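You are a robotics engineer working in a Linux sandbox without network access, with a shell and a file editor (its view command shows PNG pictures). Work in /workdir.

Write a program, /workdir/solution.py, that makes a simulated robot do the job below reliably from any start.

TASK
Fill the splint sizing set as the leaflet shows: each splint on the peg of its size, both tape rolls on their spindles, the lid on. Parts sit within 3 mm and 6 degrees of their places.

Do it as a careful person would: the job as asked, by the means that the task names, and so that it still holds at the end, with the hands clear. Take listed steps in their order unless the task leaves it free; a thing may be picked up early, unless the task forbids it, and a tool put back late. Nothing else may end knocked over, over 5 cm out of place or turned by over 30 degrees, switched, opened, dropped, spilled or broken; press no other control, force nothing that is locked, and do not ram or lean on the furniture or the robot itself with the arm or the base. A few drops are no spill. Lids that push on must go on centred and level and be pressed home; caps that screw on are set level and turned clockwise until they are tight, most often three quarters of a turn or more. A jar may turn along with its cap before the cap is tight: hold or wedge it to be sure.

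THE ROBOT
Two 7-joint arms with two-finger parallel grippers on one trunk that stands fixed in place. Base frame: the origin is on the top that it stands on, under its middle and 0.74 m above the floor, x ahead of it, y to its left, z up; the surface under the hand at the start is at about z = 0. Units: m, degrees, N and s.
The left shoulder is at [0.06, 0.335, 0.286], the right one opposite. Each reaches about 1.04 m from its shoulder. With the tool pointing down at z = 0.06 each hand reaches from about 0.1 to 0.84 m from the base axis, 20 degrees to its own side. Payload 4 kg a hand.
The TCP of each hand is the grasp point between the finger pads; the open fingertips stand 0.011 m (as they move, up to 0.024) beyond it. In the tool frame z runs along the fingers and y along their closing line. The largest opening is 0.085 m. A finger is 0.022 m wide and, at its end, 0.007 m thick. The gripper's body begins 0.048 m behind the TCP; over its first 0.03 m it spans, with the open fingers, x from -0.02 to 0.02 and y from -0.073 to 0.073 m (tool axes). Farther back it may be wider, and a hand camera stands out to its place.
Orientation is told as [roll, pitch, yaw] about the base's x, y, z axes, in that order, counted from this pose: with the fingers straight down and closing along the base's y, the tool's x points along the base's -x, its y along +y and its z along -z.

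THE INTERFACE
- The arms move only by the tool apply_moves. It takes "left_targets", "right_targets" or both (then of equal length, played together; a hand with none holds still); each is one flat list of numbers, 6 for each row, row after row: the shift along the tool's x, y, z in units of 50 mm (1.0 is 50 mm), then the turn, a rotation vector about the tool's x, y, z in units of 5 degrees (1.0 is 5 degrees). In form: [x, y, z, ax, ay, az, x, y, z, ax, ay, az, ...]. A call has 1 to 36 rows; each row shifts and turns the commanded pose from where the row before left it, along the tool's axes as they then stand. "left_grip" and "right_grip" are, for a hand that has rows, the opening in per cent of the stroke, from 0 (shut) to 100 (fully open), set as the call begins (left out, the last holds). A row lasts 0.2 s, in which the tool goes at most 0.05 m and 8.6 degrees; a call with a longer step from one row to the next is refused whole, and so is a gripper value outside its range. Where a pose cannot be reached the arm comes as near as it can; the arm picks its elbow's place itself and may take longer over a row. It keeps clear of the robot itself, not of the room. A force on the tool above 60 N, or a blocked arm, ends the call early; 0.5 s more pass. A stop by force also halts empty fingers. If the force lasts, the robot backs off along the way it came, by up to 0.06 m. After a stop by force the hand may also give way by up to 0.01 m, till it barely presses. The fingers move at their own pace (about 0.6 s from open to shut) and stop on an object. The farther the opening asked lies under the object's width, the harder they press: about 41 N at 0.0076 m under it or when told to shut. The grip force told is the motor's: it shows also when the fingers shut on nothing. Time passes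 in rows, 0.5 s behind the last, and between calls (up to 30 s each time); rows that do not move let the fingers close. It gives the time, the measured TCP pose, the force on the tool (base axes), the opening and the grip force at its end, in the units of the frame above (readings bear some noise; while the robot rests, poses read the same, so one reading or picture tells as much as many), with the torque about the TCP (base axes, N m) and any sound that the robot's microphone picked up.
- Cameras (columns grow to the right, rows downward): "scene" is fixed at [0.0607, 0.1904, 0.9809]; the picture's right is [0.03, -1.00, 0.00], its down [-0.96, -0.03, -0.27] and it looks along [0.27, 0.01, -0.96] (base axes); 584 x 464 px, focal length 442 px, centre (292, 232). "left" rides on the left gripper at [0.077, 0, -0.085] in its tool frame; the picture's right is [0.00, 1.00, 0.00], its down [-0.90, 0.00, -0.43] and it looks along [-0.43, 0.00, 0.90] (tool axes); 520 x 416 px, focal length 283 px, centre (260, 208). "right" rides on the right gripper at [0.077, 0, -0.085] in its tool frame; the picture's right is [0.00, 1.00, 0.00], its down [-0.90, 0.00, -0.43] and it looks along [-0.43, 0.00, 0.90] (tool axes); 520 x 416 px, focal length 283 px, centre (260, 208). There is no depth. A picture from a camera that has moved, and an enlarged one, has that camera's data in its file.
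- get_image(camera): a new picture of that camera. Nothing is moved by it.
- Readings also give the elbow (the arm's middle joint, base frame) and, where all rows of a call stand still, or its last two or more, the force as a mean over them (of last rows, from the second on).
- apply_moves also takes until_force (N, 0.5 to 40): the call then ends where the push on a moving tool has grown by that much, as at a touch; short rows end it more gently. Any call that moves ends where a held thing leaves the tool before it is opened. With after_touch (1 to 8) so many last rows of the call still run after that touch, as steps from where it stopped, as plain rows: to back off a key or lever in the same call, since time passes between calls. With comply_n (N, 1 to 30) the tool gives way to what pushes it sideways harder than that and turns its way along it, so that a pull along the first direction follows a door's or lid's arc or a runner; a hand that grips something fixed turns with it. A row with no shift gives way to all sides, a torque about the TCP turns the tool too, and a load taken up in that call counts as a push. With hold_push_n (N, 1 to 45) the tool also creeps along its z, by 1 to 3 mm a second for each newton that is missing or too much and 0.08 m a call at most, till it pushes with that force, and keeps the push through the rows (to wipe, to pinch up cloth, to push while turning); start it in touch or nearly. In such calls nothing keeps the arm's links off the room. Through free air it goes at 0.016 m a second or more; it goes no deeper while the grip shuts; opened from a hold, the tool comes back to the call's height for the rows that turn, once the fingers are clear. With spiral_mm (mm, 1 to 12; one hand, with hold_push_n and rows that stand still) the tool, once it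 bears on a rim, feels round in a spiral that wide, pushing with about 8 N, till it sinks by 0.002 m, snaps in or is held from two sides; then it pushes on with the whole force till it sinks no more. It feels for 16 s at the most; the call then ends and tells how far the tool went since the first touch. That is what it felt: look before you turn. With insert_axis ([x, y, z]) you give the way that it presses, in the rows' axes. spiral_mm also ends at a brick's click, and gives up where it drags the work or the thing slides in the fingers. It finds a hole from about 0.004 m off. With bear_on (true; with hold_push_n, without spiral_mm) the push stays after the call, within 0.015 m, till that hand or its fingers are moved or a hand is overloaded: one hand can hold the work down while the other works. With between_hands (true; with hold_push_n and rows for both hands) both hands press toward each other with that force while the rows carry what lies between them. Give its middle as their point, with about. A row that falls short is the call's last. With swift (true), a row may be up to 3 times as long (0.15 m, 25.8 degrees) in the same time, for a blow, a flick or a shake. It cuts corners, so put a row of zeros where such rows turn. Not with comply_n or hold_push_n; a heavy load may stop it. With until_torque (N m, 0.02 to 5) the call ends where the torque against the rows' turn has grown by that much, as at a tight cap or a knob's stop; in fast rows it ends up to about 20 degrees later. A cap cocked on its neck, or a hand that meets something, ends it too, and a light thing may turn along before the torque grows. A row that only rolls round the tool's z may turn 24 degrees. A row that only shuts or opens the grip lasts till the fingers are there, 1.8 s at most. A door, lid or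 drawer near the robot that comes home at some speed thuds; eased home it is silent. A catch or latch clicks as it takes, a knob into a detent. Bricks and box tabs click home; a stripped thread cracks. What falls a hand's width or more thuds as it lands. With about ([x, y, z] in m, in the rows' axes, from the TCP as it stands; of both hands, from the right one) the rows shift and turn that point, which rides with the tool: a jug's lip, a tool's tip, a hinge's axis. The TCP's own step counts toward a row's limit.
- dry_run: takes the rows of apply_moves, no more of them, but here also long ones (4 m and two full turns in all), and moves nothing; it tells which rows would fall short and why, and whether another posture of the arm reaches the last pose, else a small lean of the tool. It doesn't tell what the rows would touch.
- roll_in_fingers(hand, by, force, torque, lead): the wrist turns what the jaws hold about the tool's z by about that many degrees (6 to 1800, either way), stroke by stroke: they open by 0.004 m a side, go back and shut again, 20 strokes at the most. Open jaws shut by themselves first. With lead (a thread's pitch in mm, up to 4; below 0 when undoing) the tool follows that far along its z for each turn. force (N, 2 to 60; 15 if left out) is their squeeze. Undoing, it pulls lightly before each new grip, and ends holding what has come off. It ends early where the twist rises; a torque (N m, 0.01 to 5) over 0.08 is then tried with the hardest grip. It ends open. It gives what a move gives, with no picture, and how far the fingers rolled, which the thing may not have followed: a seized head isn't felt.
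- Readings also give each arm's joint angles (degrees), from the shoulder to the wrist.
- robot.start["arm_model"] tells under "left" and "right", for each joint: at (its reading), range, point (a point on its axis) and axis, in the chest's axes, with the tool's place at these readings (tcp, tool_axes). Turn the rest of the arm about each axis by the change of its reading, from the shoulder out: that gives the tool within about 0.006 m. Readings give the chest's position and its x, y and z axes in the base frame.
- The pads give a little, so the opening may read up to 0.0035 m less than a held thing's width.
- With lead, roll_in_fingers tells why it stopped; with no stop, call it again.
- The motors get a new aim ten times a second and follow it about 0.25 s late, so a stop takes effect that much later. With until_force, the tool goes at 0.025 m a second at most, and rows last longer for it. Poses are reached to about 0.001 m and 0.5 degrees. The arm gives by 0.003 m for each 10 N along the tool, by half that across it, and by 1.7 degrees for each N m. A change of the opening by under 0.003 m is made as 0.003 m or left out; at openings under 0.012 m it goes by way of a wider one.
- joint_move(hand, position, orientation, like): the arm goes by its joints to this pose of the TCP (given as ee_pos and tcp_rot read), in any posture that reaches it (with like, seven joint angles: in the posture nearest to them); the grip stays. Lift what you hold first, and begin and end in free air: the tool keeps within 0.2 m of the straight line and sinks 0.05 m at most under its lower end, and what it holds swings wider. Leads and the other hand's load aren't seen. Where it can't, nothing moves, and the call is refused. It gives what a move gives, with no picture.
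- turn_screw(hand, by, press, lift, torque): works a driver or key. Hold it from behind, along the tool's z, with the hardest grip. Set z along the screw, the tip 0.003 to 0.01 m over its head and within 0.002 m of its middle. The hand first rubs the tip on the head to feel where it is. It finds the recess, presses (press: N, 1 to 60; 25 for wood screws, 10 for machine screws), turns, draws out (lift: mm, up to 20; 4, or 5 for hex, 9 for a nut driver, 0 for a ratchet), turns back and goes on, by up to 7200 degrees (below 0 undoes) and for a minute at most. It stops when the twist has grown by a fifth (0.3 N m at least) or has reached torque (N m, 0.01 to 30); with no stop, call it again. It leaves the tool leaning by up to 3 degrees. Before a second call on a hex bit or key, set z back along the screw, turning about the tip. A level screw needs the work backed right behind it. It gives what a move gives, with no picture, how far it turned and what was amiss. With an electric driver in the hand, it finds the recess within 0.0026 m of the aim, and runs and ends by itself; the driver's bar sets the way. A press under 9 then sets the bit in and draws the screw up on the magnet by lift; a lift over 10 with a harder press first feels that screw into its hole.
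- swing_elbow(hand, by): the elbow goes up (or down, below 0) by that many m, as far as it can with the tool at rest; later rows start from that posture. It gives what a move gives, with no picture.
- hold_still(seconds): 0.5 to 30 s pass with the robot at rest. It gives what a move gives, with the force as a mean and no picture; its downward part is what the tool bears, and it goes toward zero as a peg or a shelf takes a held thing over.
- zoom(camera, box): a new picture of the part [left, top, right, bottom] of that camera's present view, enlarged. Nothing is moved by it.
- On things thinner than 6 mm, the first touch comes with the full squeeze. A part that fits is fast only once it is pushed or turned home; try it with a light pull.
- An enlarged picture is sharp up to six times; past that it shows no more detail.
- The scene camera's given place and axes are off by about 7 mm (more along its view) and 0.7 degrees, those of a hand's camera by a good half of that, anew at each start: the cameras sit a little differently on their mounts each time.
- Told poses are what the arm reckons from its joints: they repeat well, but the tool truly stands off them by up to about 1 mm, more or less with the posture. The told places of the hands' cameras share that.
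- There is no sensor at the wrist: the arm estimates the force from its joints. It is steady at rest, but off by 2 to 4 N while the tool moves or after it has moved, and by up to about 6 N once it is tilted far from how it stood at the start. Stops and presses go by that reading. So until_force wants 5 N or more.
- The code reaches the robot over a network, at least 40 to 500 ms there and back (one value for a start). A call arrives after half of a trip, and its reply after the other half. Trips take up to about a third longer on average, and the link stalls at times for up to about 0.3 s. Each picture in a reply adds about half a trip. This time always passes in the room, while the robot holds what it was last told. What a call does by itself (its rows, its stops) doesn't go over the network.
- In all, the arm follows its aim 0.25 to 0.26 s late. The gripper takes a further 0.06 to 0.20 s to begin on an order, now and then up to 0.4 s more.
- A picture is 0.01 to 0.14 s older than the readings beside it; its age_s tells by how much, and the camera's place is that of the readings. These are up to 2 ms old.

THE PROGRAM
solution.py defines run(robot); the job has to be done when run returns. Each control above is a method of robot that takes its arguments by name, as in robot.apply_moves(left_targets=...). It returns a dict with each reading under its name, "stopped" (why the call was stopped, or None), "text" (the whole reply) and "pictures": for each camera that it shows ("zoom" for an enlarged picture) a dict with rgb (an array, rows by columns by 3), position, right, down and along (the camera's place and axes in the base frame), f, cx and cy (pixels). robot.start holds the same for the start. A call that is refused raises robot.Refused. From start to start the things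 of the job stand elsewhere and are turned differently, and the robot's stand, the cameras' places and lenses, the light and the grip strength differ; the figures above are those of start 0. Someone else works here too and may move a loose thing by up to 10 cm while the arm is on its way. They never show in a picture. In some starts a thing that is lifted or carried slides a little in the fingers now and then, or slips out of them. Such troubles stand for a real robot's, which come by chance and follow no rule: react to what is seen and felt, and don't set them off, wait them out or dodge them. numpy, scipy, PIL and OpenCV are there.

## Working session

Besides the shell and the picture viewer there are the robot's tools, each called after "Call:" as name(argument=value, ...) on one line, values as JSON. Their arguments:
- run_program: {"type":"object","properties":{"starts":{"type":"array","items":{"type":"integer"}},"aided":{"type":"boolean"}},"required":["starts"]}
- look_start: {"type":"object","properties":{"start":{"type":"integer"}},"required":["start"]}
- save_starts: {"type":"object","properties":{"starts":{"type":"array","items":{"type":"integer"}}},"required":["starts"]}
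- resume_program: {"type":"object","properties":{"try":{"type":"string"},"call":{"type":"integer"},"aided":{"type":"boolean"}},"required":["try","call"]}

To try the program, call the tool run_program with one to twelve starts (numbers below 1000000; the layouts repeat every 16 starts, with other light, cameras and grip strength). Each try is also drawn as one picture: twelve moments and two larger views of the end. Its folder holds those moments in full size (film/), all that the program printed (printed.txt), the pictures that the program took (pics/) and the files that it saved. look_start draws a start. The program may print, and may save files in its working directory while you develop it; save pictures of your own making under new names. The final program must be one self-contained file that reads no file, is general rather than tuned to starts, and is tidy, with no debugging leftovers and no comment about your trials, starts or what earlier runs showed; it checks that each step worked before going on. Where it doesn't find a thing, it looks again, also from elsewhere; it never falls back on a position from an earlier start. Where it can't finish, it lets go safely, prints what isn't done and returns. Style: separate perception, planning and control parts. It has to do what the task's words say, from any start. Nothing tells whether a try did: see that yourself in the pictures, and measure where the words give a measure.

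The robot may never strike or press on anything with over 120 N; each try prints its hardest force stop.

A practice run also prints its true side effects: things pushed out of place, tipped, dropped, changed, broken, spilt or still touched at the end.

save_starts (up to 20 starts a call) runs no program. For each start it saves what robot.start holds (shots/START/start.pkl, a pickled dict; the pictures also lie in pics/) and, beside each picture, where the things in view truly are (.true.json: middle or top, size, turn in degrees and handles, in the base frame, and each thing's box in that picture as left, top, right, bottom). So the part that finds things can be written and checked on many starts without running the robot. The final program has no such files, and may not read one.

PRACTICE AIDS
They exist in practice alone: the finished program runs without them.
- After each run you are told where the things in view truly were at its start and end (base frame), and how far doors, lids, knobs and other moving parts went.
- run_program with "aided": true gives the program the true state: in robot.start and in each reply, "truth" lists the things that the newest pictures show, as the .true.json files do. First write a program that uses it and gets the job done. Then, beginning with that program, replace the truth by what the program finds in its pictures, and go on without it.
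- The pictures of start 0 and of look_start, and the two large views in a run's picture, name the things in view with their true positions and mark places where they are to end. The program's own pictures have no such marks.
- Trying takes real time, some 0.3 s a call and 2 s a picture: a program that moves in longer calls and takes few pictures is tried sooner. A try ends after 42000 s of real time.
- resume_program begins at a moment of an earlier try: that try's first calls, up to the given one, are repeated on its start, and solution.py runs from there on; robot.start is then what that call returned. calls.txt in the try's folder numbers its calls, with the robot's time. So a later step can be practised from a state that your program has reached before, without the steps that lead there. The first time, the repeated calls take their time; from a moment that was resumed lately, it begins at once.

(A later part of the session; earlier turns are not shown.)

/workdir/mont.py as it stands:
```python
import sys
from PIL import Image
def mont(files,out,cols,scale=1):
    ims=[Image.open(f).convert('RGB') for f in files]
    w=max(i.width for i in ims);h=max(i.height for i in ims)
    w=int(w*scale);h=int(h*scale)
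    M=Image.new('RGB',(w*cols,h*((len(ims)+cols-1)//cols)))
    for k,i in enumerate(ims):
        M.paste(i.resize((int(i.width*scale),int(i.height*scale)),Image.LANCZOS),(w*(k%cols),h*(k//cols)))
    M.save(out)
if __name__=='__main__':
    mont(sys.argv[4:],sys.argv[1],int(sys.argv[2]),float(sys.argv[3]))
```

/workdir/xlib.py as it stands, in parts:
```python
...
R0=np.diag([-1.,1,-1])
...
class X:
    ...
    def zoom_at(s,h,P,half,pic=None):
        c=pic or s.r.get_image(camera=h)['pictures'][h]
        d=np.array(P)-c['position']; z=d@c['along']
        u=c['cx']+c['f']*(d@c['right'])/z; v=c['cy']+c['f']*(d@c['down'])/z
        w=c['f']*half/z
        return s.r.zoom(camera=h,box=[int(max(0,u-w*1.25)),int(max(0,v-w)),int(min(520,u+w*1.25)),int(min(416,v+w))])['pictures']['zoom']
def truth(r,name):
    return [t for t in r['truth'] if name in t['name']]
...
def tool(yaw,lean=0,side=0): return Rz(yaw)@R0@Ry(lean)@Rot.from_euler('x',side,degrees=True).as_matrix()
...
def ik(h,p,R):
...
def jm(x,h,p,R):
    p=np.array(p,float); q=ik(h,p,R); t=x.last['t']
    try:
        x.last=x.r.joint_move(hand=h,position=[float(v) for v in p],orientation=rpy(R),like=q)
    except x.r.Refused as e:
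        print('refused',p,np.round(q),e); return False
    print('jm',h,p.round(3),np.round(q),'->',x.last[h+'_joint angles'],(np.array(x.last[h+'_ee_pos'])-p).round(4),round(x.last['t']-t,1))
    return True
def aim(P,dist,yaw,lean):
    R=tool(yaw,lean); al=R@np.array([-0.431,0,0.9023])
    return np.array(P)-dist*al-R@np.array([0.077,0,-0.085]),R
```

Call:
run_program(starts=[1])

```text
start 1: the program ran to its end; ended at 115 s after 67 calls; force stops 0; side effects: none; picture: runs/006_start1/film.png
truly, at the start (base frame, m): sizing stand middle [0.352, 0.202, 0.025], turned -136.0 degrees; white mallet splint middle [0.534, 0.37, 0.02], turned 12.0 degrees; yellow mallet splint middle [0.171, -0.081, 0.021], turned -123.0 degrees; orange mallet splint middle [0.131, 0.188, 0.022], turned -45.0 degrees; red mallet splint middle [0.394, 0.426, 0.023], turned 146.0 degrees; purple mallet splint middle [0.278, -0.03, 0.024], turned -79.0 degrees; blue mallet splint middle [0.219, 0.01, 0.025], turned -142.0 degrees; green mallet splint middle [0.48, 0.515, 0.026], turned 30.0 degrees; black mallet splint middle [0.313, 0.363, 0.027], turned 67.0 degrees; strapping tape roll middle [0.458, 0.35, 0.013], turned 155.0 degrees; strapping tape roll middle [0.256, 0.322, 0.013], turned 74.0 degrees; sizing set lid middle [0.467, 0.099, 0.047], turned -135.0 degrees; sizing set leaflet middle [0.585, -0.048, 0.133], turned -135.0 degrees
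truly, at the end (base frame, m): sizing stand middle [0.352, 0.202, 0.025], turned -136.0 degrees; white mallet splint middle [0.534, 0.37, 0.02], turned 12.0 degrees; yellow mallet splint middle [0.171, -0.081, 0.021], turned -123.0 degrees; orange mallet splint middle [0.131, 0.188, 0.022], turned -45.0 degrees; red mallet splint middle [0.394, 0.426, 0.023], turned 146.0 degrees; purple mallet splint middle [0.278, -0.03, 0.024], turned -79.0 degrees; blue mallet splint middle [0.219, 0.01, 0.025], turned -142.0 degrees; green mallet splint middle [0.48, 0.515, 0.026], turned 30.0 degrees; black mallet splint middle [0.313, 0.363, 0.027], turned 67.0 degrees; strapping tape roll middle [0.458, 0.35, 0.013], turned 155.0 degrees; strapping tape roll middle [0.256, 0.322, 0.013], turned 74.0 degrees; sizing set lid middle [0.467, 0.099, 0.047], turned -135.0 degrees; set sleeves carton middle [0.237, -0.414, 0.06], turned -133.0 degrees
 -0.  76.  61.] -> [22.4, 4.1, -7.3, 100.0, 0.7, 75.6, 60.3] [ 0.0002 -0.0001 -0.0003] 2.9
jm left [0.352 0.167 0.17 ] [ 29.  14.   0. 119.   0.  47.  61.] -> [27.3, 14.5, -2.2, 118.6, 1.0, 47.0, 60.0] [-0.0003  0.0005 -0.0005] 2.4
jm left [0.352 0.167 0.32 ] [ 29.   4.   0. 100.  -0.  76.  61.] -> [26.3, 4.1, -3.0, 99.9, 0.4, 75.9, 60.7] [ 0.0002 -0.0001  0.0003] 3.2
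jm left [0.327 0.178 0.32 ] [ 30.   0.   0. 104.  -0.  76. 106.] -> [24.7, 0.5, -5.0, 103.8, 0.3, 75.7, 106.3] [ 0.0003 -0.0001  0.0001] 3.1
jm left [0.327 0.178 0.17 ] [ 30.  11.   0. 123.  -0.  46. 106.] -> [28.9, 11.3, -0.9, 123.0, 0.5, 45.7, 105.8] [-0.0001  0.0001 -0.0004] 2.4
jm left [0.327 0.178 0.32 ] [ 30.   0.   0. 104.  -0.  76. 106.] -> [28.0, 0.3, -1.8, 104.0, 0.2, 75.6, 106.2] [ 0.     -0.0001 -0.0001] 3.3
jm left [0.317 0.202 0.32 ] [ 26.  -2.   0. 107.   0.  76. 154.] -> [26.3, -2.4, 0.1, 106.6, 0.0, 75.8, 153.6] [-0.0001 -0.0001  0.0001] 3.2
jm left [0.317 0.202 0.17 ] [ 26.   9.   0. 126.   0.  45. 154.] -> [25.5, 9.0, -0.9, 126.1, 0.2, 44.9, 153.3] [ 0.0001 -0.0004 -0.0003] 2.5
jm left [0.317 0.202 0.32 ] [ 26.  -2.   0. 107.   0.  76. 154.] -> [24.6, -2.4, -1.6, 106.6, -0.1, 75.8, 153.6] [ 0.0001 -0.0007  0.0003] 3.3
jm left [0.27  0.122 0.272] [ 76.  11.   0. 113.  31.  78.  48.] -> [74.3, 10.6, -1.8, 112.8, 30.9, 77.7, 47.5] [-0.0004  0.0007 -0.0003] 6.2
jm left [0.27  0.122 0.122] [ 76.  28.   0. 125.  38.  53.  29.] -> [76.5, 28.1, 0.6, 125.2, 38.6, 52.6, 29.2] [-0.      0.0004 -0.0002] 2.1
jm left [0.27  0.122 0.272] [ 76.  11.   0. 113.  31.  78.  48.] -> [73.4, 10.9, -2.8, 112.6, 30.9, 77.9, 47.4] [ 0.0001 -0.0002 -0.0001] 3.1
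jm left [0.434 0.282 0.272] [ -8.  31.   0.  81. -20.  97. -33.] -> [-8.4, 31.2, 0.5, 81.3, -19.8, 97.0, -32.1] [ 0.0004 -0.0001  0.0002] 4.9
jm left [0.434 0.282 0.122] [ -8.  42.   0.  92. -20.  76. -25.] -> [-8.3, 42.5, 0.5, 92.2, -20.4, 76.0, -24.8] [ 0.     -0.0002 -0.0008] 1.9
jm left [0.434 0.282 0.272] [ -8.  31.   0.  81. -20.  97. -33.] -> [-8.1, 31.0, 0.9, 81.5, -19.9, 96.8, -32.2] [ 0.0002  0.     -0.    ] 3.0
jm left [0.352 0.233 0.36 ] [ -7.  -2.   0. 104. -25.  82. 101.] -> [-9.9, -1.7, -2.9, 103.7, -25.2, 82.1, 101.1] [0.0001 0.     0.0002] 7.6
jm left [0.352 0.233 0.21 ] [ -7.   8.   0. 124. -31.  55. 116.] -> [-10.1, 8.6, -3.4, 123.9, -30.6, 54.7, 116.3] [ 0.0003  0.0001 -0.0007] 2.2
jm left [0.352 0.233 0.36 ] [ -7.  -2.   0. 104. -25.  82. 101.] -> [-9.8, -1.8, -2.8, 103.8, -25.1, 82.0, 101.4] [-0.0001 -0.0002 -0.0001] 3.2
```

```bash
cd /workdir; head -12 runs/006_start1/printed.txt | cut -c1-170; ls runs/006_start1/pics | grep png | tr '\n' ' '; f=(runs/006_start1/pics/*zoom.png); python3 mont.py v/a.png 3 1.2 ${f[0]} ${f[1]} ${f[12]} ${f[16]} ${f[17]} ${f[18]}
```

```text
jm right [ 0.3  -0.35  0.4 ] [ -5. -10.   0.  98.  -0.  92. -85.] -> [-2.5, -10.1, 2.2, 98.4, 0.1, 91.8, -85.1] [-0.0002  0.0002 -0.0002] 11.8
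jm left [0.328 0.227 0.32 ] [  21.   -2.    0.  107.    0.   76. -155.] -> [18.8, -2.4, -2.0, 106.5, 0.0, 76.0, -155.0] [-0.0003 -0.0001  0.0004] 2.4
jm left [0.328 0.227 0.17 ] [  21.    9.    0.  126.    0.   45. -155.] -> [18.7, 9.0, -2.3, 126.0, 0.5, 45.1, -155.2] [ 0.0005  0.0001 -0.0002] 2.5
jm left [0.328 0.227 0.32 ] [  21.   -2.    0.  107.    0.   76. -155.] -> [18.5, -2.4, -2.1, 106.5, -0.1, 75.9, -154.4] [-0.0002  0.0006  0.0002] 3.3
jm left [0.352 0.237 0.32 ] [  18.    0.    0.  104.    0.   76. -108.] -> [17.2, 0.2, -0.2, 104.1, 0.0, 75.6, -107.5] [ 0.0001  0.     -0.0001] 3.3
jm left [0.352 0.237 0.17 ] [  18.   11.    0.  123.   -0.   46. -108.] -> [17.0, 11.1, -0.3, 123.3, 0.0, 45.5, -107.5] [ 0.      0.0004 -0.0005] 2.4
jm left [0.352 0.237 0.32 ] [  18.    0.    0.  104.    0.   76. -108.] -> [17.1, 0.1, -0.3, 104.1, 0.0, 75.6, -107.5] [-0.0003 -0.0001  0.0005] 3.2
jm left [0.377 0.226 0.32 ] [ 18.   4.   0. 100.   0.  76. -62.] -> [16.0, 3.9, -1.6, 100.2, -0.2, 75.8, -61.7] [-0.      0.0005 -0.0001] 3.2
jm left [0.377 0.226 0.17 ] [ 18.  14.   0. 119.   0.  47. -62.] -> [16.5, 14.3, -1.8, 118.8, 0.8, 46.9, -62.9] [-0.0003  0.0001 -0.0004] 2.4
jm left [0.377 0.226 0.32 ] [ 18.   4.   0. 100.   0.  76. -62.] -> [16.4, 3.9, -1.7, 100.1, 0.2, 75.8, -62.3] [ 0.0004 -0.0003  0.0002] 3.3
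jm left [0.387 0.202 0.32 ] [ 21.   6.   0.  98.  -0.  76. -21.] -> [16.0, 6.6, -5.9, 97.2, 0.7, 76.4, -21.8] [-0.0002  0.0003  0.    ] 2.9
jm left [0.387 0.202 0.17 ] [ 21.  16.   0. 116.  -0.  48. -21.] -> [20.1, 16.5, -1.4, 115.5, 0.6, 48.2, -21.7] [ 0.0004 -0.0003 -0.0001] 2.3
000_left.png 000_right.png 000_scene.png 005_left.png 007_zoom.png 008_zoom.png 013_left.png 014_zoom.png 015_zoom.png 021_left.png 022_zoom.png 023_zoom.png 028_left.png 029_zoom.png 030_zoom.png 036_left.png 037_zoom.png 038_zoom.png 043_left.png 044_zoom.png 045_zoom.png 051_left.png 052_zoom.png 053_zoom.png 058_left.png 059_zoom.png 060_zoom.png 066_left.png 067_zoom.png 068_zoom.png 074_left.png 075_zoom.png 076_zoom.png 081_left.png 082_zoom.png 083_zoom.png 
```

View /workdir/v/a.png

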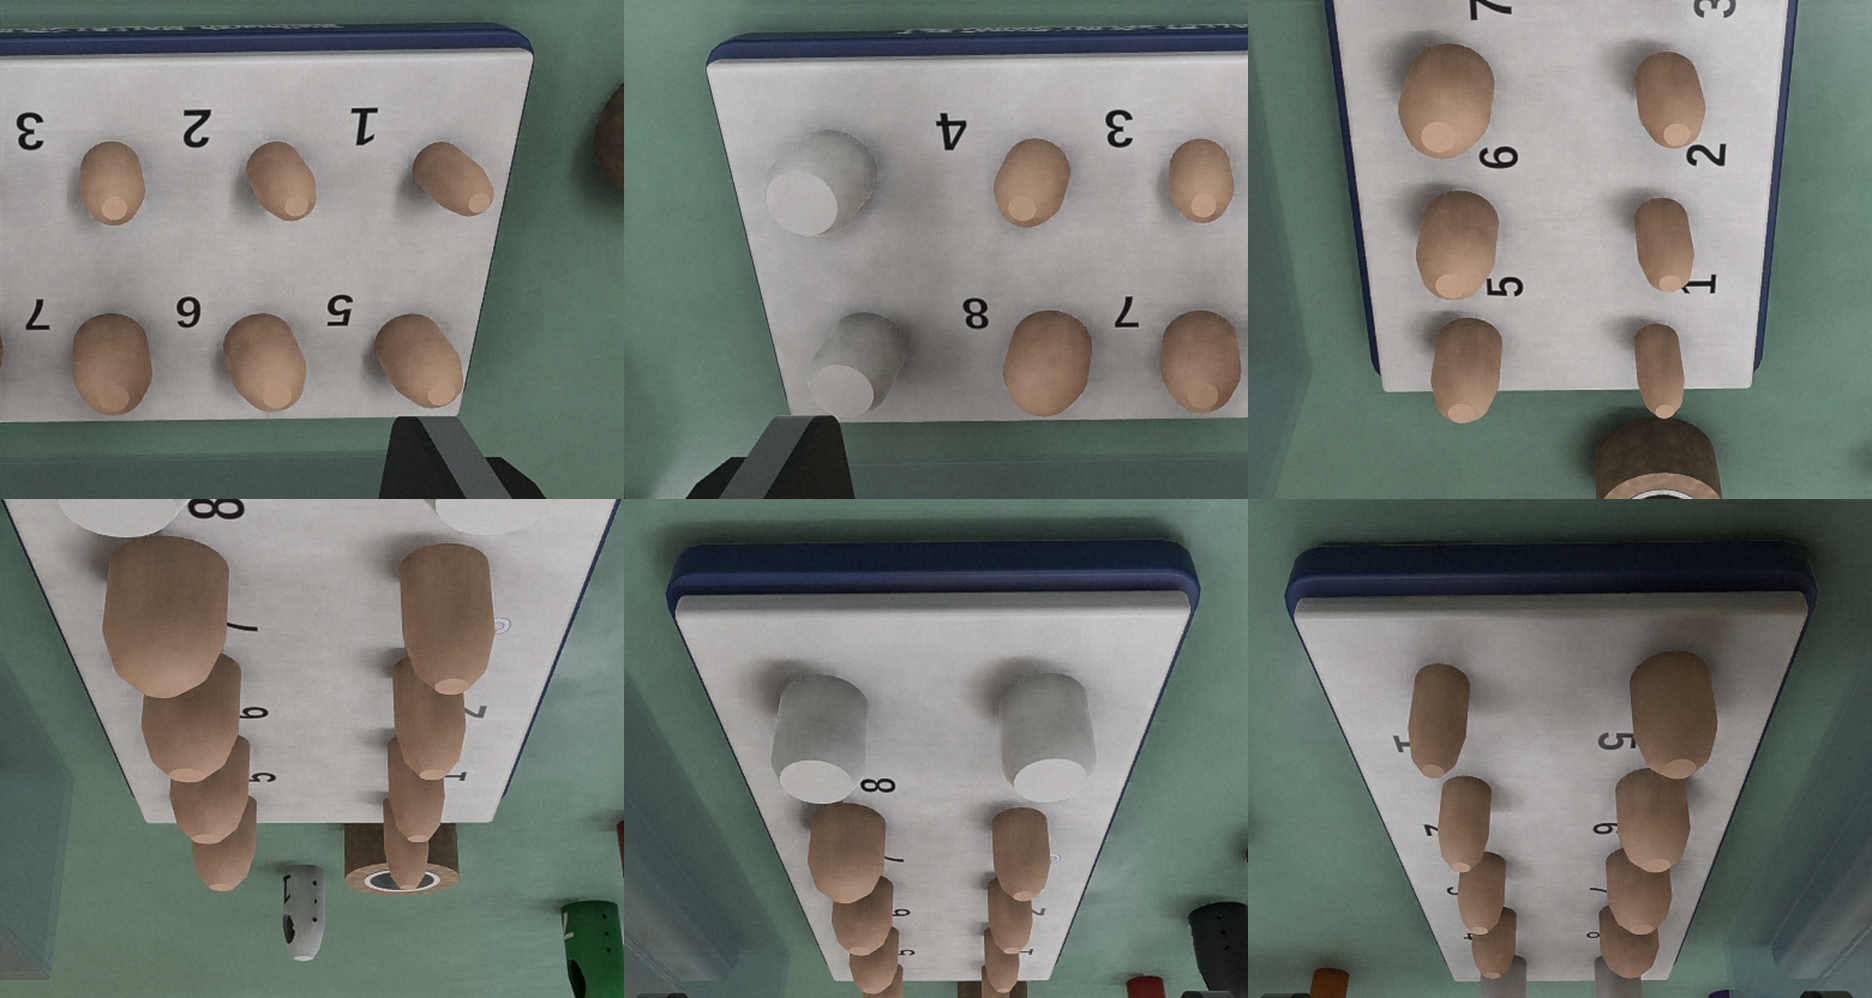

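```bash
cd /workdir
cat > off.py <<'E'
import numpy as np, json, glob, cv2
from PIL import Image
from scipy.spatial.transform import Rotation as Rot
from scipy.optimize import least_squares
from scipy import ndimage as ndi
np.set_printoptions(precision=4,suppress=True,linewidth=160)
class V:
    def __init__(s,f):
        s.name=f; j=json.load(open(f[:-4]+'.json')); s.rgb=np.array(Image.open(f).convert('RGB'))
        s.C0=np.array(j['position']); M=np.array([j['right'],j['down'],j['along']]); u,_,vt=np.linalg.svd(M); s.R0=u@vt
        s.f,s.cx,s.cy=j['f'],j['cx']-.5,j['cy']-.5; s.set(np.zeros(6)); s.g=cv2.GaussianBlur(s.rgb.astype(np.float32),(0,0),0.8)
    def set(s,m,d=0):
        s.C=s.C0+s.R0.T@m[:3]+d; s.R=Rot.from_rotvec(m[3:6]).as_matrix().T@s.R0
    def pr(s,X):
        c=(X-s.C)@s.R.T; return np.stack([s.cx+s.f*c[...,0]/c[...,2],s.cy+s.f*c[...,1]/c[...,2]],-1)
    def ray(s,u,v):
        return s.R.T@np.array([(u-s.cx)/s.f,(v-s.cy)/s.f,1])
    def at(s,u,v,z):
        d=s.ray(u,v); return s.C+d*(z-s.C[2])/d[2]
    def edge(s,U,N,L,minmag=4):
        t=np.arange(-L,L+.01,.5); P=U[:,None]+t[None,:,None]*N[:,None]
        h,w=s.rgb.shape[:2]; ok=(P[...,0]>1).all(1)&(P[...,0]<w-2).all(1)&(P[...,1]>1).all(1)&(P[...,1]<h-2).all(1)
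        pr=np.stack([ndi.map_coordinates(s.g[...,c],[P[...,1],P[...,0]],order=1,mode='nearest') for c in range(3)],-1)
        g=np.linalg.norm(pr[:,2:]-pr[:,:-2],axis=-1); k=np.clip((g*np.exp(-.5*(t[1:-1]/L)**2)).argmax(1),1,g.shape[1]-2); i=np.arange(len(U))
        a,b,c=g[i,k-1],g[i,k],g[i,k+1]; o=np.clip(.5*(a-c)/np.minimum(a-2*b+c,-1e-6),-1,1)
        return t[1:-1][k]+.5*o, ok&(b>minmag)&(b>=a)&(b>=c)
ANG=np.linspace(0,2*np.pi,72,endpoint=False)
def rings(prof,xy=(0,0)):
    p=np.array(prof); return np.stack([xy[0]+p[:,:1]*np.cos(ANG),xy[1]+p[:,:1]*np.sin(ANG),p[:,1:]+0*ANG],-1).reshape(-1,3)
def hull(v,X,step=6):
    U=v.pr(X); h=cv2.convexHull(U.astype(np.float32),returnPoints=False)[:,0]; h2=np.roll(h,-1)
    d=U[h2]-U[h]; l=np.linalg.norm(d,axis=1); c=np.r_[0,np.cumsum(l)]; s=np.arange(0,c[-1],step); k=np.searchsorted(c,s,'right')-1
    t=(s-c[k])/l[k]; N=np.c_[d[k,1],-d[k,0]]/l[k,None]
    return h[k],h2[k],t[:,None],N
def place(X,p):
    c,s=np.cos(p[2]),np.sin(p[2]); return np.stack([p[0]+c*X[...,0]-s*X[...,1],p[1]+s*X[...,0]+c*X[...,1],X[...,2]],-1)
def draw(v,pts,sc=2,col=(255,0,0),im=None):
    if im is None: im=cv2.resize(v.rgb,None,fx=sc,fy=sc,interpolation=cv2.INTER_CUBIC)
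    for u in pts:
        if np.abs(u).max()<5000: cv2.circle(im,(int(round((u[0]+.5)*sc-.5)),int(round((u[1]+.5)*sc-.5))),1,col,-1)
    return im
E
cat > t1.py <<'E'
from off import *
fs=sorted(glob.glob('runs/006_start1/pics/*zoom.png')); vs=[V(f) for f in fs]
def loc(v,u,w,z):
    P=v.at(u,w,z)-[0.352,0.202,0]; return place(P,[0,0,np.radians(136)])
v=vs[0]
for n,u,w,z in [('p3',114,208,.042),('p2',296,206,.041),('p1',479,203,.04),('p7',113,398,.049),('p6',274,396,.047),('p5',441,394,.046),('c',533,56,.018),('c',459,416,.018)]: print(n,loc(v,u/1.2,w/1.2,z))
v=vs[1]
for n,u,w,z in [('p4',1021,208,.044),('s',801,203,.044),('s',841,391,.044),('c',707,68,.018),('c',792,416,.018)]: print(n,loc(v,(u-624)/1.2,w/1.2,z))
im=Image.open(fs[17]).crop((20,20,200,140)).resize((900,600),Image.BICUBIC); im2=Image.open(fs[0]).crop((380,0,500,80)).resize((900,600),Image.BICUBIC)
M=Image.new('RGB',(1800,600));M.paste(im,(0,0));M.paste(im2,(900,0));M.save('v/a.png')
E
python3 t1.py
```

```text
p3 [-0.0091 -0.0233  0.042 ]
p2 [-0.0578 -0.0233  0.041 ]
p1 [-0.1069 -0.0235  0.04  ]
p7 [-0.0094  0.0328  0.049 ]
p6 [-0.056   0.0336  0.047 ]
p5 [-0.1046  0.0338  0.046 ]
c [-0.1242 -0.0579  0.018 ]
c [-0.1263  0.0621  0.018 ]
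p4 [ 0.039  -0.0236  0.044 ]
s [ 0.0969 -0.0252  0.044 ]
s [0.0962 0.0343 0.044 ]
c [ 0.1274 -0.0549  0.018 ]
c [0.126  0.0624 0.018 ]
```

View /workdir/v/a.png

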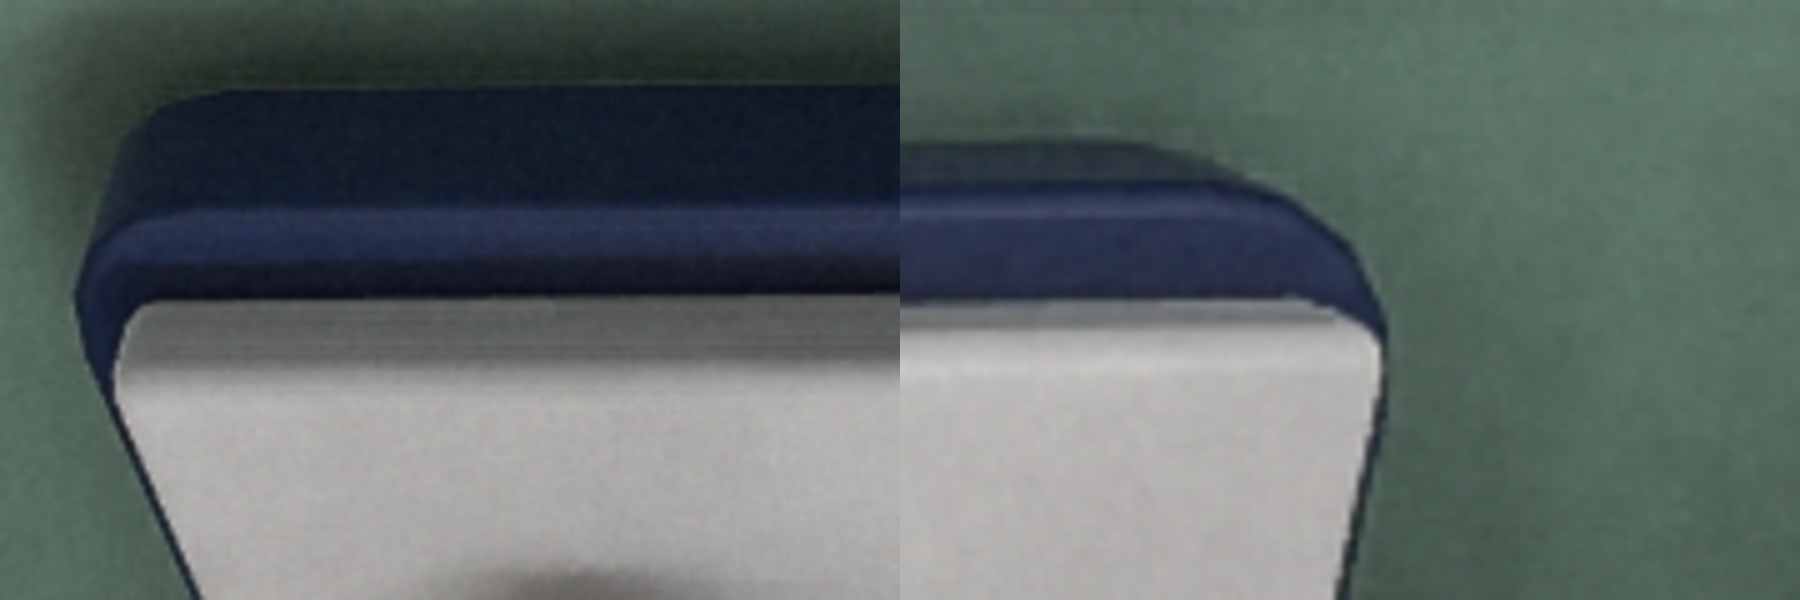

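```bash
cd /workdir; cat > t2.py <<'E'
from off import *
import pickle
fs=sorted(glob.glob('runs/006_start1/pics/*zoom.png')); vs=[V(f) for f in fs]
def rbox(levels):
    out=[]
    for a,b,r,z in levels:
        t=(np.arange(24)+.5)*2*np.pi/24
        t=np.concatenate([np.linspace(k*np.pi/2,(k+1)*np.pi/2,6) for k in range(4)]);sx=np.repeat([1,-1,-1,1],6);sy=np.repeat([1,1,-1,-1],6)
        out.append(np.c_[sx*(a-r)+r*np.cos(t),sy*(b-r)+r*np.sin(t),z+0*t])
    return np.concatenate(out)
P={'x':352,'y':202,'yaw':-136,'m0':0,'m1':0,'m2':0,'m3':0,'m4':0,'m5':0,'pa':124,'pb':60,'zb':12,'zt':18,'pr':2,'bR':8,
 'sR':12,'sh1':38,'sr2':9,'sh2':44,'sx':96,'sy':29,'k2':.8,'k3':.4,'d1':10,'d2':4}
for i in range(8):
    P[f'x{i}']=-105+48*(i%4);P[f'y{i}']=-28 if i<4 else 28;P[f'R{i}']=6.5+.8*i;P[f'h{i}']=40+10*i/7;P[f'd1{i}']=10;P[f'd2{i}']=4;P[f'k2{i}']=.8;P[f'k3{i}']=.4
for k in ('k2','k3','d1','d2'): del P[k]
keys=list(P); p0=np.array([P[k] for k in keys],float)
def model(p):
    P=dict(zip(keys,p)); M=[]
    r=P['pr']
    M.append(rbox([(P['pa'],P['pb'],3,P['zb'])]+[(P['pa']-r+r*np.cos(a),P['pb']-r+r*np.cos(a),3-r+r*np.cos(a)+.01,P['zt']-r+r*np.sin(a)) for a in np.radians([0,30,60,90])]))
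    M.append(rbox([(128,64,P['bR'],1),(127,63,P['bR'],0),(128,64,P['bR'],P['zb']-1),(127,63,P['bR'],P['zb'])]))
    for i in range(8):
        R=P[f'R{i}'];h=P[f'h{i}']
        M.append(rings([(R,P['zt']),(R,h-P[f'd1{i}']),(R*P[f'k2{i}'],h-P[f'd2{i}']),(R*P[f'k3{i}'],h)],(P[f'x{i}'],P[f'y{i}'])))
    for s in (-1,1): M.append(rings([(P['sR'],P['zt']),(P['sR'],P['sh1']),(P['sr2'],P['sh2'])],(P['sx'],s*P['sy'])))
    pose=[P['x']/1e3,P['y']/1e3,np.radians(P['yaw'])]
    return [place(m/1e3,pose) for m in M],np.r_[p[3:6]/1e3,np.radians(p[6:9])]
def measure(p,L,D):
    M,m=model(p); obs=[]; off=np.cumsum([0]+[len(a) for a in M]); A=np.concatenate(M)
    for j,v in enumerate(vs):
        v.set(m,D[j]/1e3); polys=[cv2.convexHull(v.pr(X).astype(np.float32)) for X in M]
        rows=[]
        for k,X in enumerate(M):
            a,b,t,N=hull(v,X,7 if k>1 else 9); Q=X[a]*(1-t)+X[b]*t; U=v.pr(Q)
            o,ok=v.edge(U,N,L if k!=1 else min(L,4))
            for k2,pl in enumerate(polys):
                if k2==k or (k2<2 and k>1) or (k2==1 and k==0): continue
                if k2>1 and k>1 and np.linalg.norm(M[k2].mean(0)-v.C)>np.linalg.norm(X.mean(0)-v.C): continue
                ok&=np.array([cv2.pointPolygonTest(pl,tuple(map(float,u)),True)<-4 for u in U])
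            if k==1 and L>5: ok&=False
            rows.append(np.c_[a+off[k],b+off[k],t,N,((U+o[:,None]*N)*N).sum(1),k+0*a][ok])
        obs.append(np.concatenate(rows))
    return obs
def res(x,obs,sig):
    p=x[:len(keys)];D=np.repeat(x[len(keys):].reshape(-1,3),2,0)
    M,m=model(p);A=np.concatenate(M);out=[]
    for j,(v,o) in enumerate(zip(vs,obs)):
        v.set(m,D[j]/1e3);Q=A[o[:,0].astype(int)]*(1-o[:,2:3])+A[o[:,1].astype(int)]*o[:,2:3]
        out.append((v.pr(Q)*o[:,3:5]).sum(1)-o[:,5])
    return np.concatenate(out+[(p-p0)/sig,x[len(keys):]/.3*1])
x=np.r_[p0,np.zeros(33)]
for it,L in enumerate([22,18,12,8,6,4,3,3,2.5,2.5]):
    sig=np.array([5 if (i<9 or it>1) else .05 for i in range(len(keys))],float)
    for i,k in enumerate(keys):
        if k[0]=='k': sig[i]*=.05
    obs=measure(x[:len(keys)],L,np.repeat(x[len(keys):].reshape(-1,3),2,0))
    r=least_squares(res,x,args=(obs,sig),loss='soft_l1',f_scale=max(.4,L/6),max_nfev=8,x_scale='jac');x=r.x
    print(it,len(r.fun),np.median(abs(r.fun)).round(3))
print({k:round(float(v),2) for k,v in zip(keys,x)});print(x[len(keys):].reshape(-1,3).round(2).T)
M,m=model(x[:len(keys)]);ims=[]
for j in (0,17,19,5):
    v=vs[j];ims.append(draw(v,np.concatenate([v.pr(X[a]*(1-t)+X[b]*t) for X in M for a,b,t,N in [hull(v,X,7)]])))
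Image.fromarray(np.vstack([np.hstack(ims[:2]),np.hstack(ims[2:])])).resize((1664,1331)).save('v/a.png')
E
time python3 t2.py
```

```text
0 6229 0.649
1 6539 0.373
2 6683 0.236
3 6713 0.16
4 6688 0.135
5 7659 0.165
6 7494 0.152
7 7562 0.154
8 7432 0.145
9 7422 0.143
{'x': 351.35, 'y': 201.9, 'yaw': -135.57, 'm0': 1.15, 'm1': -2.65, 'm2': 2.13, 'm3': -0.03, 'm4': -0.13, 'm5': 0.23, 'pa': 123.64, 'pb': 59.45, 'zb': 13.27, 'zt': 20.62, 'pr': 1.45, 'bR': 9.74, 'sR': 11.78, 'sh1': 40.71, 'sr2': 8.99, 'sh2': 45.78, 'sx': 93.32, 'sy': 29.11, 'x0': -102.33, 'y0': -28.1, 'R0': 7.0, 'h0': 48.7, 'd10': 11.97, 'd20': 3.88, 'k20': 0.77, 'k30': -0.38, 'x1': -56.2, 'y1': -28.11, 'R1': 7.8, 'h1': 48.64, 'd11': 11.91, 'd21': 3.81, 'k21': 0.76, 'k31': 0.37, 'x2': -10.05, 'y2': -28.11, 'R2': 8.59, 'h2': 48.66, 'd12': 11.91, 'd22': 3.94, 'k22': 0.76, 'k32': 0.38, 'x3': 36.11, 'y3': -28.11, 'R3': 9.4, 'h3': 48.75, 'd13': 11.9, 'd23': 3.97, 'k23': 0.76, 'k33': 0.37, 'x4': -102.36, 'y4': 30.08, 'R4': 10.21, 'h4': 48.73, 'd14': 11.99, 'd24': 3.85, 'k24': 0.75, 'k34': 0.36, 'x5': -56.19, 'y5': 30.1, 'R5': 10.99, 'h5': 48.86, 'd15': 12.0, 'd25': 4.07, 'k25': 0.75, 'k35': 0.34, 'x6': -10.05, 'y6': 30.08, 'R6': 11.79, 'h6': 48.78, 'd16': 11.97, 'd26': 4.14, 'k26': 0.76, 'k36': 0.36, 'x7': 36.1, 'y7': 30.1, 'R7': 12.6, 'h7': 48.79, 'd17': 11.89, 'd27': 4.01, 'k27': 0.75, 'k37': 0.36}
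[[-0.01  0.11 -0.16 -0.37 -0.01  0.03  0.03  0.01 -1.13  1.08  0.12]
 [-0.05  0.1  -0.16 -0.04 -0.15  0.13  0.01 -0.02 -1.18  0.6   0.95]
 [ 0.11 -0.15 -0.08 -0.09 -0.11  0.08  0.06  0.09 -0.13 -0.58 -0.05]]
real	0m26.391s
user	0m37.217s
sys	0m0.254s
```

View /workdir/v/a.png

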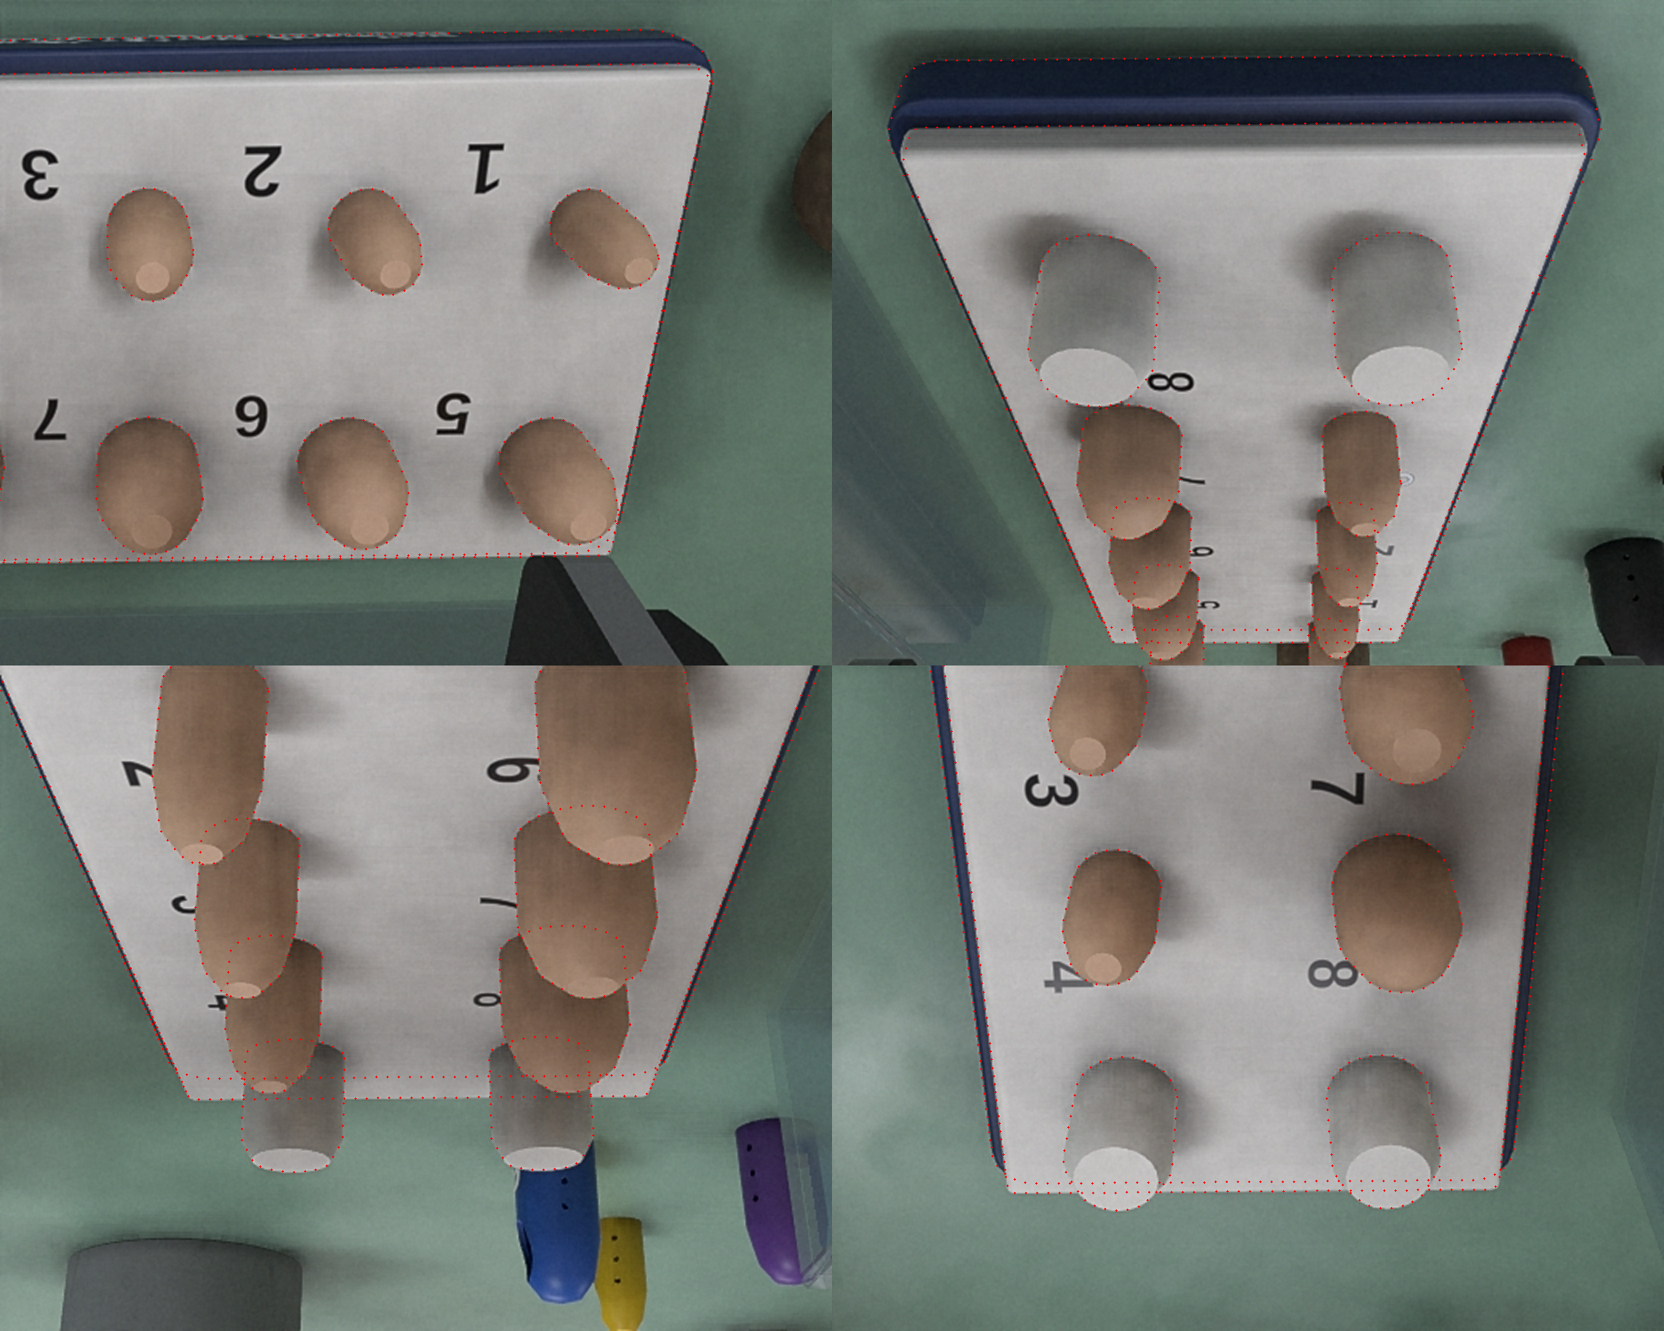

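```bash
cd /workdir
cat xlib.py > solution.py; cat >> solution.py <<'E'
import json
def run(robot):
    x=X(robot); log=[]
    def mv(h,p,R):
        rows=x.rows(h,np.array(p,float),R)
        x.last=robot.apply_moves(**{h+'_targets':rows})
    def shot(h,P,half,name):
        r=robot.get_image(camera=h); t=[t for t in truth(r,name)]
        if t:
            t=min(t,key=lambda t:np.linalg.norm(np.array(t['centre'])-P)); P=np.array(t['centre'])
        z=x.zoom_at(h,P,half,r['pictures'][h]); log.append((name,t,z)); return P
    jm(x,'right',[0.36,-0.25,0.4],tool(90))
    for name,P in [('green',[0.48,0.515,0.026]),('white',[0.534,0.37,0.02]),('red',[0.394,0.426,0.023]),('tape',[0.458,0.35,0.013])]:
        P=np.array(P)
        p,R=aim(P,0.17,-45,0); jm(x,'left',p+[0,0,0.1],R)
        for yaw,lean in [(-45,0),(-90,-20),(-135,0),(180,-25),(135,0),(90,-20)]:
            p,R=aim(P,0.19,yaw,lean); p[2]=max(p[2],0.1); mv('left',p,R); P=shot('left',P,0.035,name)
        mv('left',p+[0,0,0.1],R)
    jm(x,'left',[0.38,0.3,0.3],tool(-45))
    P=np.array([0.467,0.099,0.06])
    for yaw,lean in [(-45,0),(-45,-25),(-90,0),(-135,0),(-135,-25),(180,0),(135,0),(90,0),(45,0),(45,-25)]:
        p,R=aim(P,0.3,yaw,lean); jm(x,'left',p,R)
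        c=robot.get_image(camera='left')['pictures']['left']
        log.append(('lid',None,x.zoom_at('left',P,0.13,c)));log.append(('handle',None,x.zoom_at('left',P+[0,0,0.025],0.045,c)))
    jm(x,'left',[0.38,0.4,0.35],tool(-135))
    P=np.array([0,0,0.08])
    for yaw,lean in [(180,-25),(140,-25),(100,-20)]:
        p,R=aim(P,0.36,yaw,lean); p[2]=max(p[2],.2); jm(x,'right',p,R)
        log.append(('post',None,robot.get_image(camera='right')['pictures']['right']))
    jm(x,'right',[0.36,-0.1,0.4],tool(90))
    p,R=aim([0.38,0.35,0.45],0.45,90,-62); jm(x,'right',p,R)
    for yaw,g in [(-180,100),(-90,100),(-90,35),(-180,35)]:
        jm(x,'left',[0.38,0.35,0.33],tool(yaw)); x.last=robot.apply_moves(left_targets=[0]*6,left_grip=g)
        log.append(('hand',x.last['left_joint angles'],robot.get_image(camera='right')['pictures']['right']))
        log.append(('hand',(x.last['left_ee_pos'],yaw),robot.zoom(camera='right',box=[140,110,380,300])['pictures']['zoom']))
    pickle.dump(log,open('log.pkl','wb'))
E
```

```text
(no output)
```

Call:
run_program(starts=[1], aided=true)

```text
start 1: the program ran to its end; ended at 223 s after 147 calls; force stops 0; side effects: none; picture: runs/007_start1/film.png
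truly, at the start (base frame, m): sizing stand middle [0.352, 0.202, 0.025], turned -136.0 degrees; white mallet splint middle [0.534, 0.37, 0.02], turned 12.0 degrees; yellow mallet splint middle [0.171, -0.081, 0.021], turned -123.0 degrees; orange mallet splint middle [0.131, 0.188, 0.022], turned -45.0 degrees; red mallet splint middle [0.394, 0.426, 0.023], turned 146.0 degrees; purple mallet splint middle [0.278, -0.03, 0.024], turned -79.0 degrees; blue mallet splint middle [0.219, 0.01, 0.025], turned -142.0 degrees; green mallet splint middle [0.48, 0.515, 0.026], turned 30.0 degrees; black mallet splint middle [0.313, 0.363, 0.027], turned 67.0 degrees; strapping tape roll middle [0.458, 0.35, 0.013], turned 155.0 degrees; strapping tape roll middle [0.256, 0.322, 0.013], turned 74.0 degrees; sizing set lid middle [0.467, 0.099, 0.047], turned -135.0 degrees; sizing set leaflet middle [0.585, -0.048, 0.133], turned -135.0 degrees
truly, at the end (base frame, m): sizing stand middle [0.352, 0.202, 0.025], turned -136.0 degrees; white mallet splint middle [0.534, 0.37, 0.02], turned 12.0 degrees; yellow mallet splint middle [0.171, -0.081, 0.021], turned -123.0 degrees; orange mallet splint middle [0.131, 0.188, 0.022], turned -45.0 degrees; red mallet splint middle [0.394, 0.426, 0.023], turned 146.0 degrees; purple mallet splint middle [0.278, -0.03, 0.024], turned -79.0 degrees; blue mallet splint middle [0.219, 0.01, 0.025], turned -142.0 degrees; green mallet splint middle [0.48, 0.515, 0.026], turned 30.0 degrees; black mallet splint middle [0.313, 0.363, 0.027], turned 67.0 degrees; strapping tape roll middle [0.458, 0.35, 0.013], turned 155.0 degrees; strapping tape roll middle [0.256, 0.322, 0.013], turned 74.0 degrees; sizing set lid middle [0.467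, 0.099, 0.047], turned -135.0 degrees
0.246] [  24.   22.    0.   91.    0.   67. -114.] -> [22.1, 21.8, -2.1, 91.0, 0.9, 67.4, -114.2] [ 0.     -0.0001 -0.0003] 3.8
jm left [0.504 0.136 0.246] [ 24.  27.   0.  83.   0.  70. -69.] -> [22.4, 26.6, -1.3, 83.3, 0.4, 69.9, -68.8] [ 0.0005 -0.0003 -0.0003] 4.0
jm left [0.556 0.188 0.206] [  5.  44.   0.  65. -19.  88. -46.] -> [4.1, 44.2, -1.2, 64.6, -18.1, 88.0, -46.8] [-0.0002 -0.0003 -0.0002] 2.9
jm left [0.519 0.099 0.246] [ 27.  31.   0.  77.   0.  73. -27.] -> [26.2, 30.6, -0.5, 76.5, 0.3, 73.0, -26.7] [0.0001 0.0004 0.0004] 2.7
jm left [0.504 0.062 0.246] [31. 31.  0. 76.  0. 73. 14.] -> [31.0, 31.2, -0.1, 75.5, 0.2, 73.3, 13.9] [-0.0001 -0.0004  0.0001] 3.8
jm left [0.467 0.047 0.246] [35. 28.  0. 81.  0. 71. 55.] -> [33.5, 28.1, -1.7, 80.8, 0.6, 71.1, 54.8] [-0.0004 -0.      0.0003] 3.9
jm left [0.43  0.062 0.246] [36. 23.  0. 89. -0. 68. 99.] -> [35.6, 23.1, 0.0, 88.9, -0.1, 67.9, 99.4] [ 0.0004  0.0004 -0.0001] 4.0
jm left [0.378 0.01  0.206] [61. 29.  0. 93. 26. 68. 62.] -> [60.4, 28.9, -1.2, 93.4, 26.7, 67.6, 61.1] [-0.0001  0.0006  0.0001] 3.7
jm left [0.38 0.4  0.35] [-12.   2.   0.  96.   0.  81. -33.] -> [-6.1, 2.0, 6.7, 96.6, -0.1, 81.3, -32.1] [-0.0001  0.0004  0.0001] 6.5
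jm right [ 0.172 -0.     0.264] [ 54.  18.   0.  99. -20.  79. -47.] -> [52.0, 17.9, -1.9, 98.9, -19.7, 79.2, -47.6] [-0.0001  0.0002 -0.    ] 3.7
jm right [ 0.132 -0.111  0.264] [ 38.  -7.   0. 127. -27.  68. -66.] -> [36.3, -7.1, -1.0, 127.4, -26.8, 67.9, -65.3] [ 0.0005 -0.      0.0004] 2.5
jm right [ 0.027 -0.153  0.279] [101. -34.   0. 136.   1.  58. 178.] -> [109.8, -33.8, 3.5, 136.0, 4.8, 57.9, 171.6] [ 0.0002  0.0004 -0.    ] 13.1
jm right [ 0.36 -0.1   0.4 ] [  37.    9.    0.   80.   -0.   91. -127.] -> [40.3, 8.6, 3.5, 80.0, -0.3, 91.4, -126.9] [ 0.0002 -0.0004  0.    ] 16.1
jm right [0.38  0.012 0.497] [ 12.   3.   0.  99. -64.  74. -85.] -> [20.7, 2.2, 9.2, 99.4, -64.0, 74.4, -84.9] [-0.0005 -0.0003 -0.0004] 4.1
jm left [0.38 0.35 0.33] [ -4.   2.   0. 100.  -0.  78.   4.] -> [-2.4, 1.8, 1.5, 100.5, -0.1, 77.8, 3.8] [-0.0004  0.0001 -0.0001] 2.7
jm left [0.38 0.35 0.33] [ -4.   2.   0. 100.   0.  78. -86.] -> [-0.5, 1.8, 3.2, 100.5, 0.2, 77.7, -86.2] [ 0.0003  0.     -0.0004] 5.9
jm left [0.38 0.35 0.33] [ -4.   2.   0. 100.   0.  78. -86.] -> [-0.5, 1.8, 3.2, 100.5, 0.2, 77.7, -86.2] [ 0.0003  0.     -0.0004] 1.5
jm left [0.38 0.35 0.33] [ -4.   2.   0. 100.  -0.  78.   4.] -> [-2.6, 1.9, 1.5, 100.5, -0.2, 77.8, 3.9] [-0.0001  0.0003 -0.0003] 6.1
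```

```bash
cd /workdir; cat > t3.py <<'E'
import pickle,numpy as np
from PIL import Image
L=pickle.load(open('runs/007_start1/log.pkl','rb'))
def M(ims,cols,out,sc=1):
    ims=ims+[ims[0]*0]*(-len(ims)%cols)
    a=np.vstack([np.hstack(ims[i:i+cols]) for i in range(0,len(ims),cols)]); Image.fromarray(a).resize((int(a.shape[1]*sc),int(a.shape[0]*sc)),Image.LANCZOS).save(out)
M([l[2]['rgb'][:,110:410] for l in L[:24]],6,'v/a.png',0.85)
lid=[l[2]['rgb'] for l in L if l[0] in('lid','handle')]
M([lid[i] for i in (0,1,2,3,8,9)],3,'v/b.png',1)
M([l[2]['rgb'] for l in L if l[0]=='post']+[l[2]['rgb'] for l in L if l[0]=='hand'][1::2]+[l[2]['rgb'] for l in L if l[0]=='hand'][0:3:2],3,'v/c.png',1)
E
python3 t3.py
```

```text
(no output)
```

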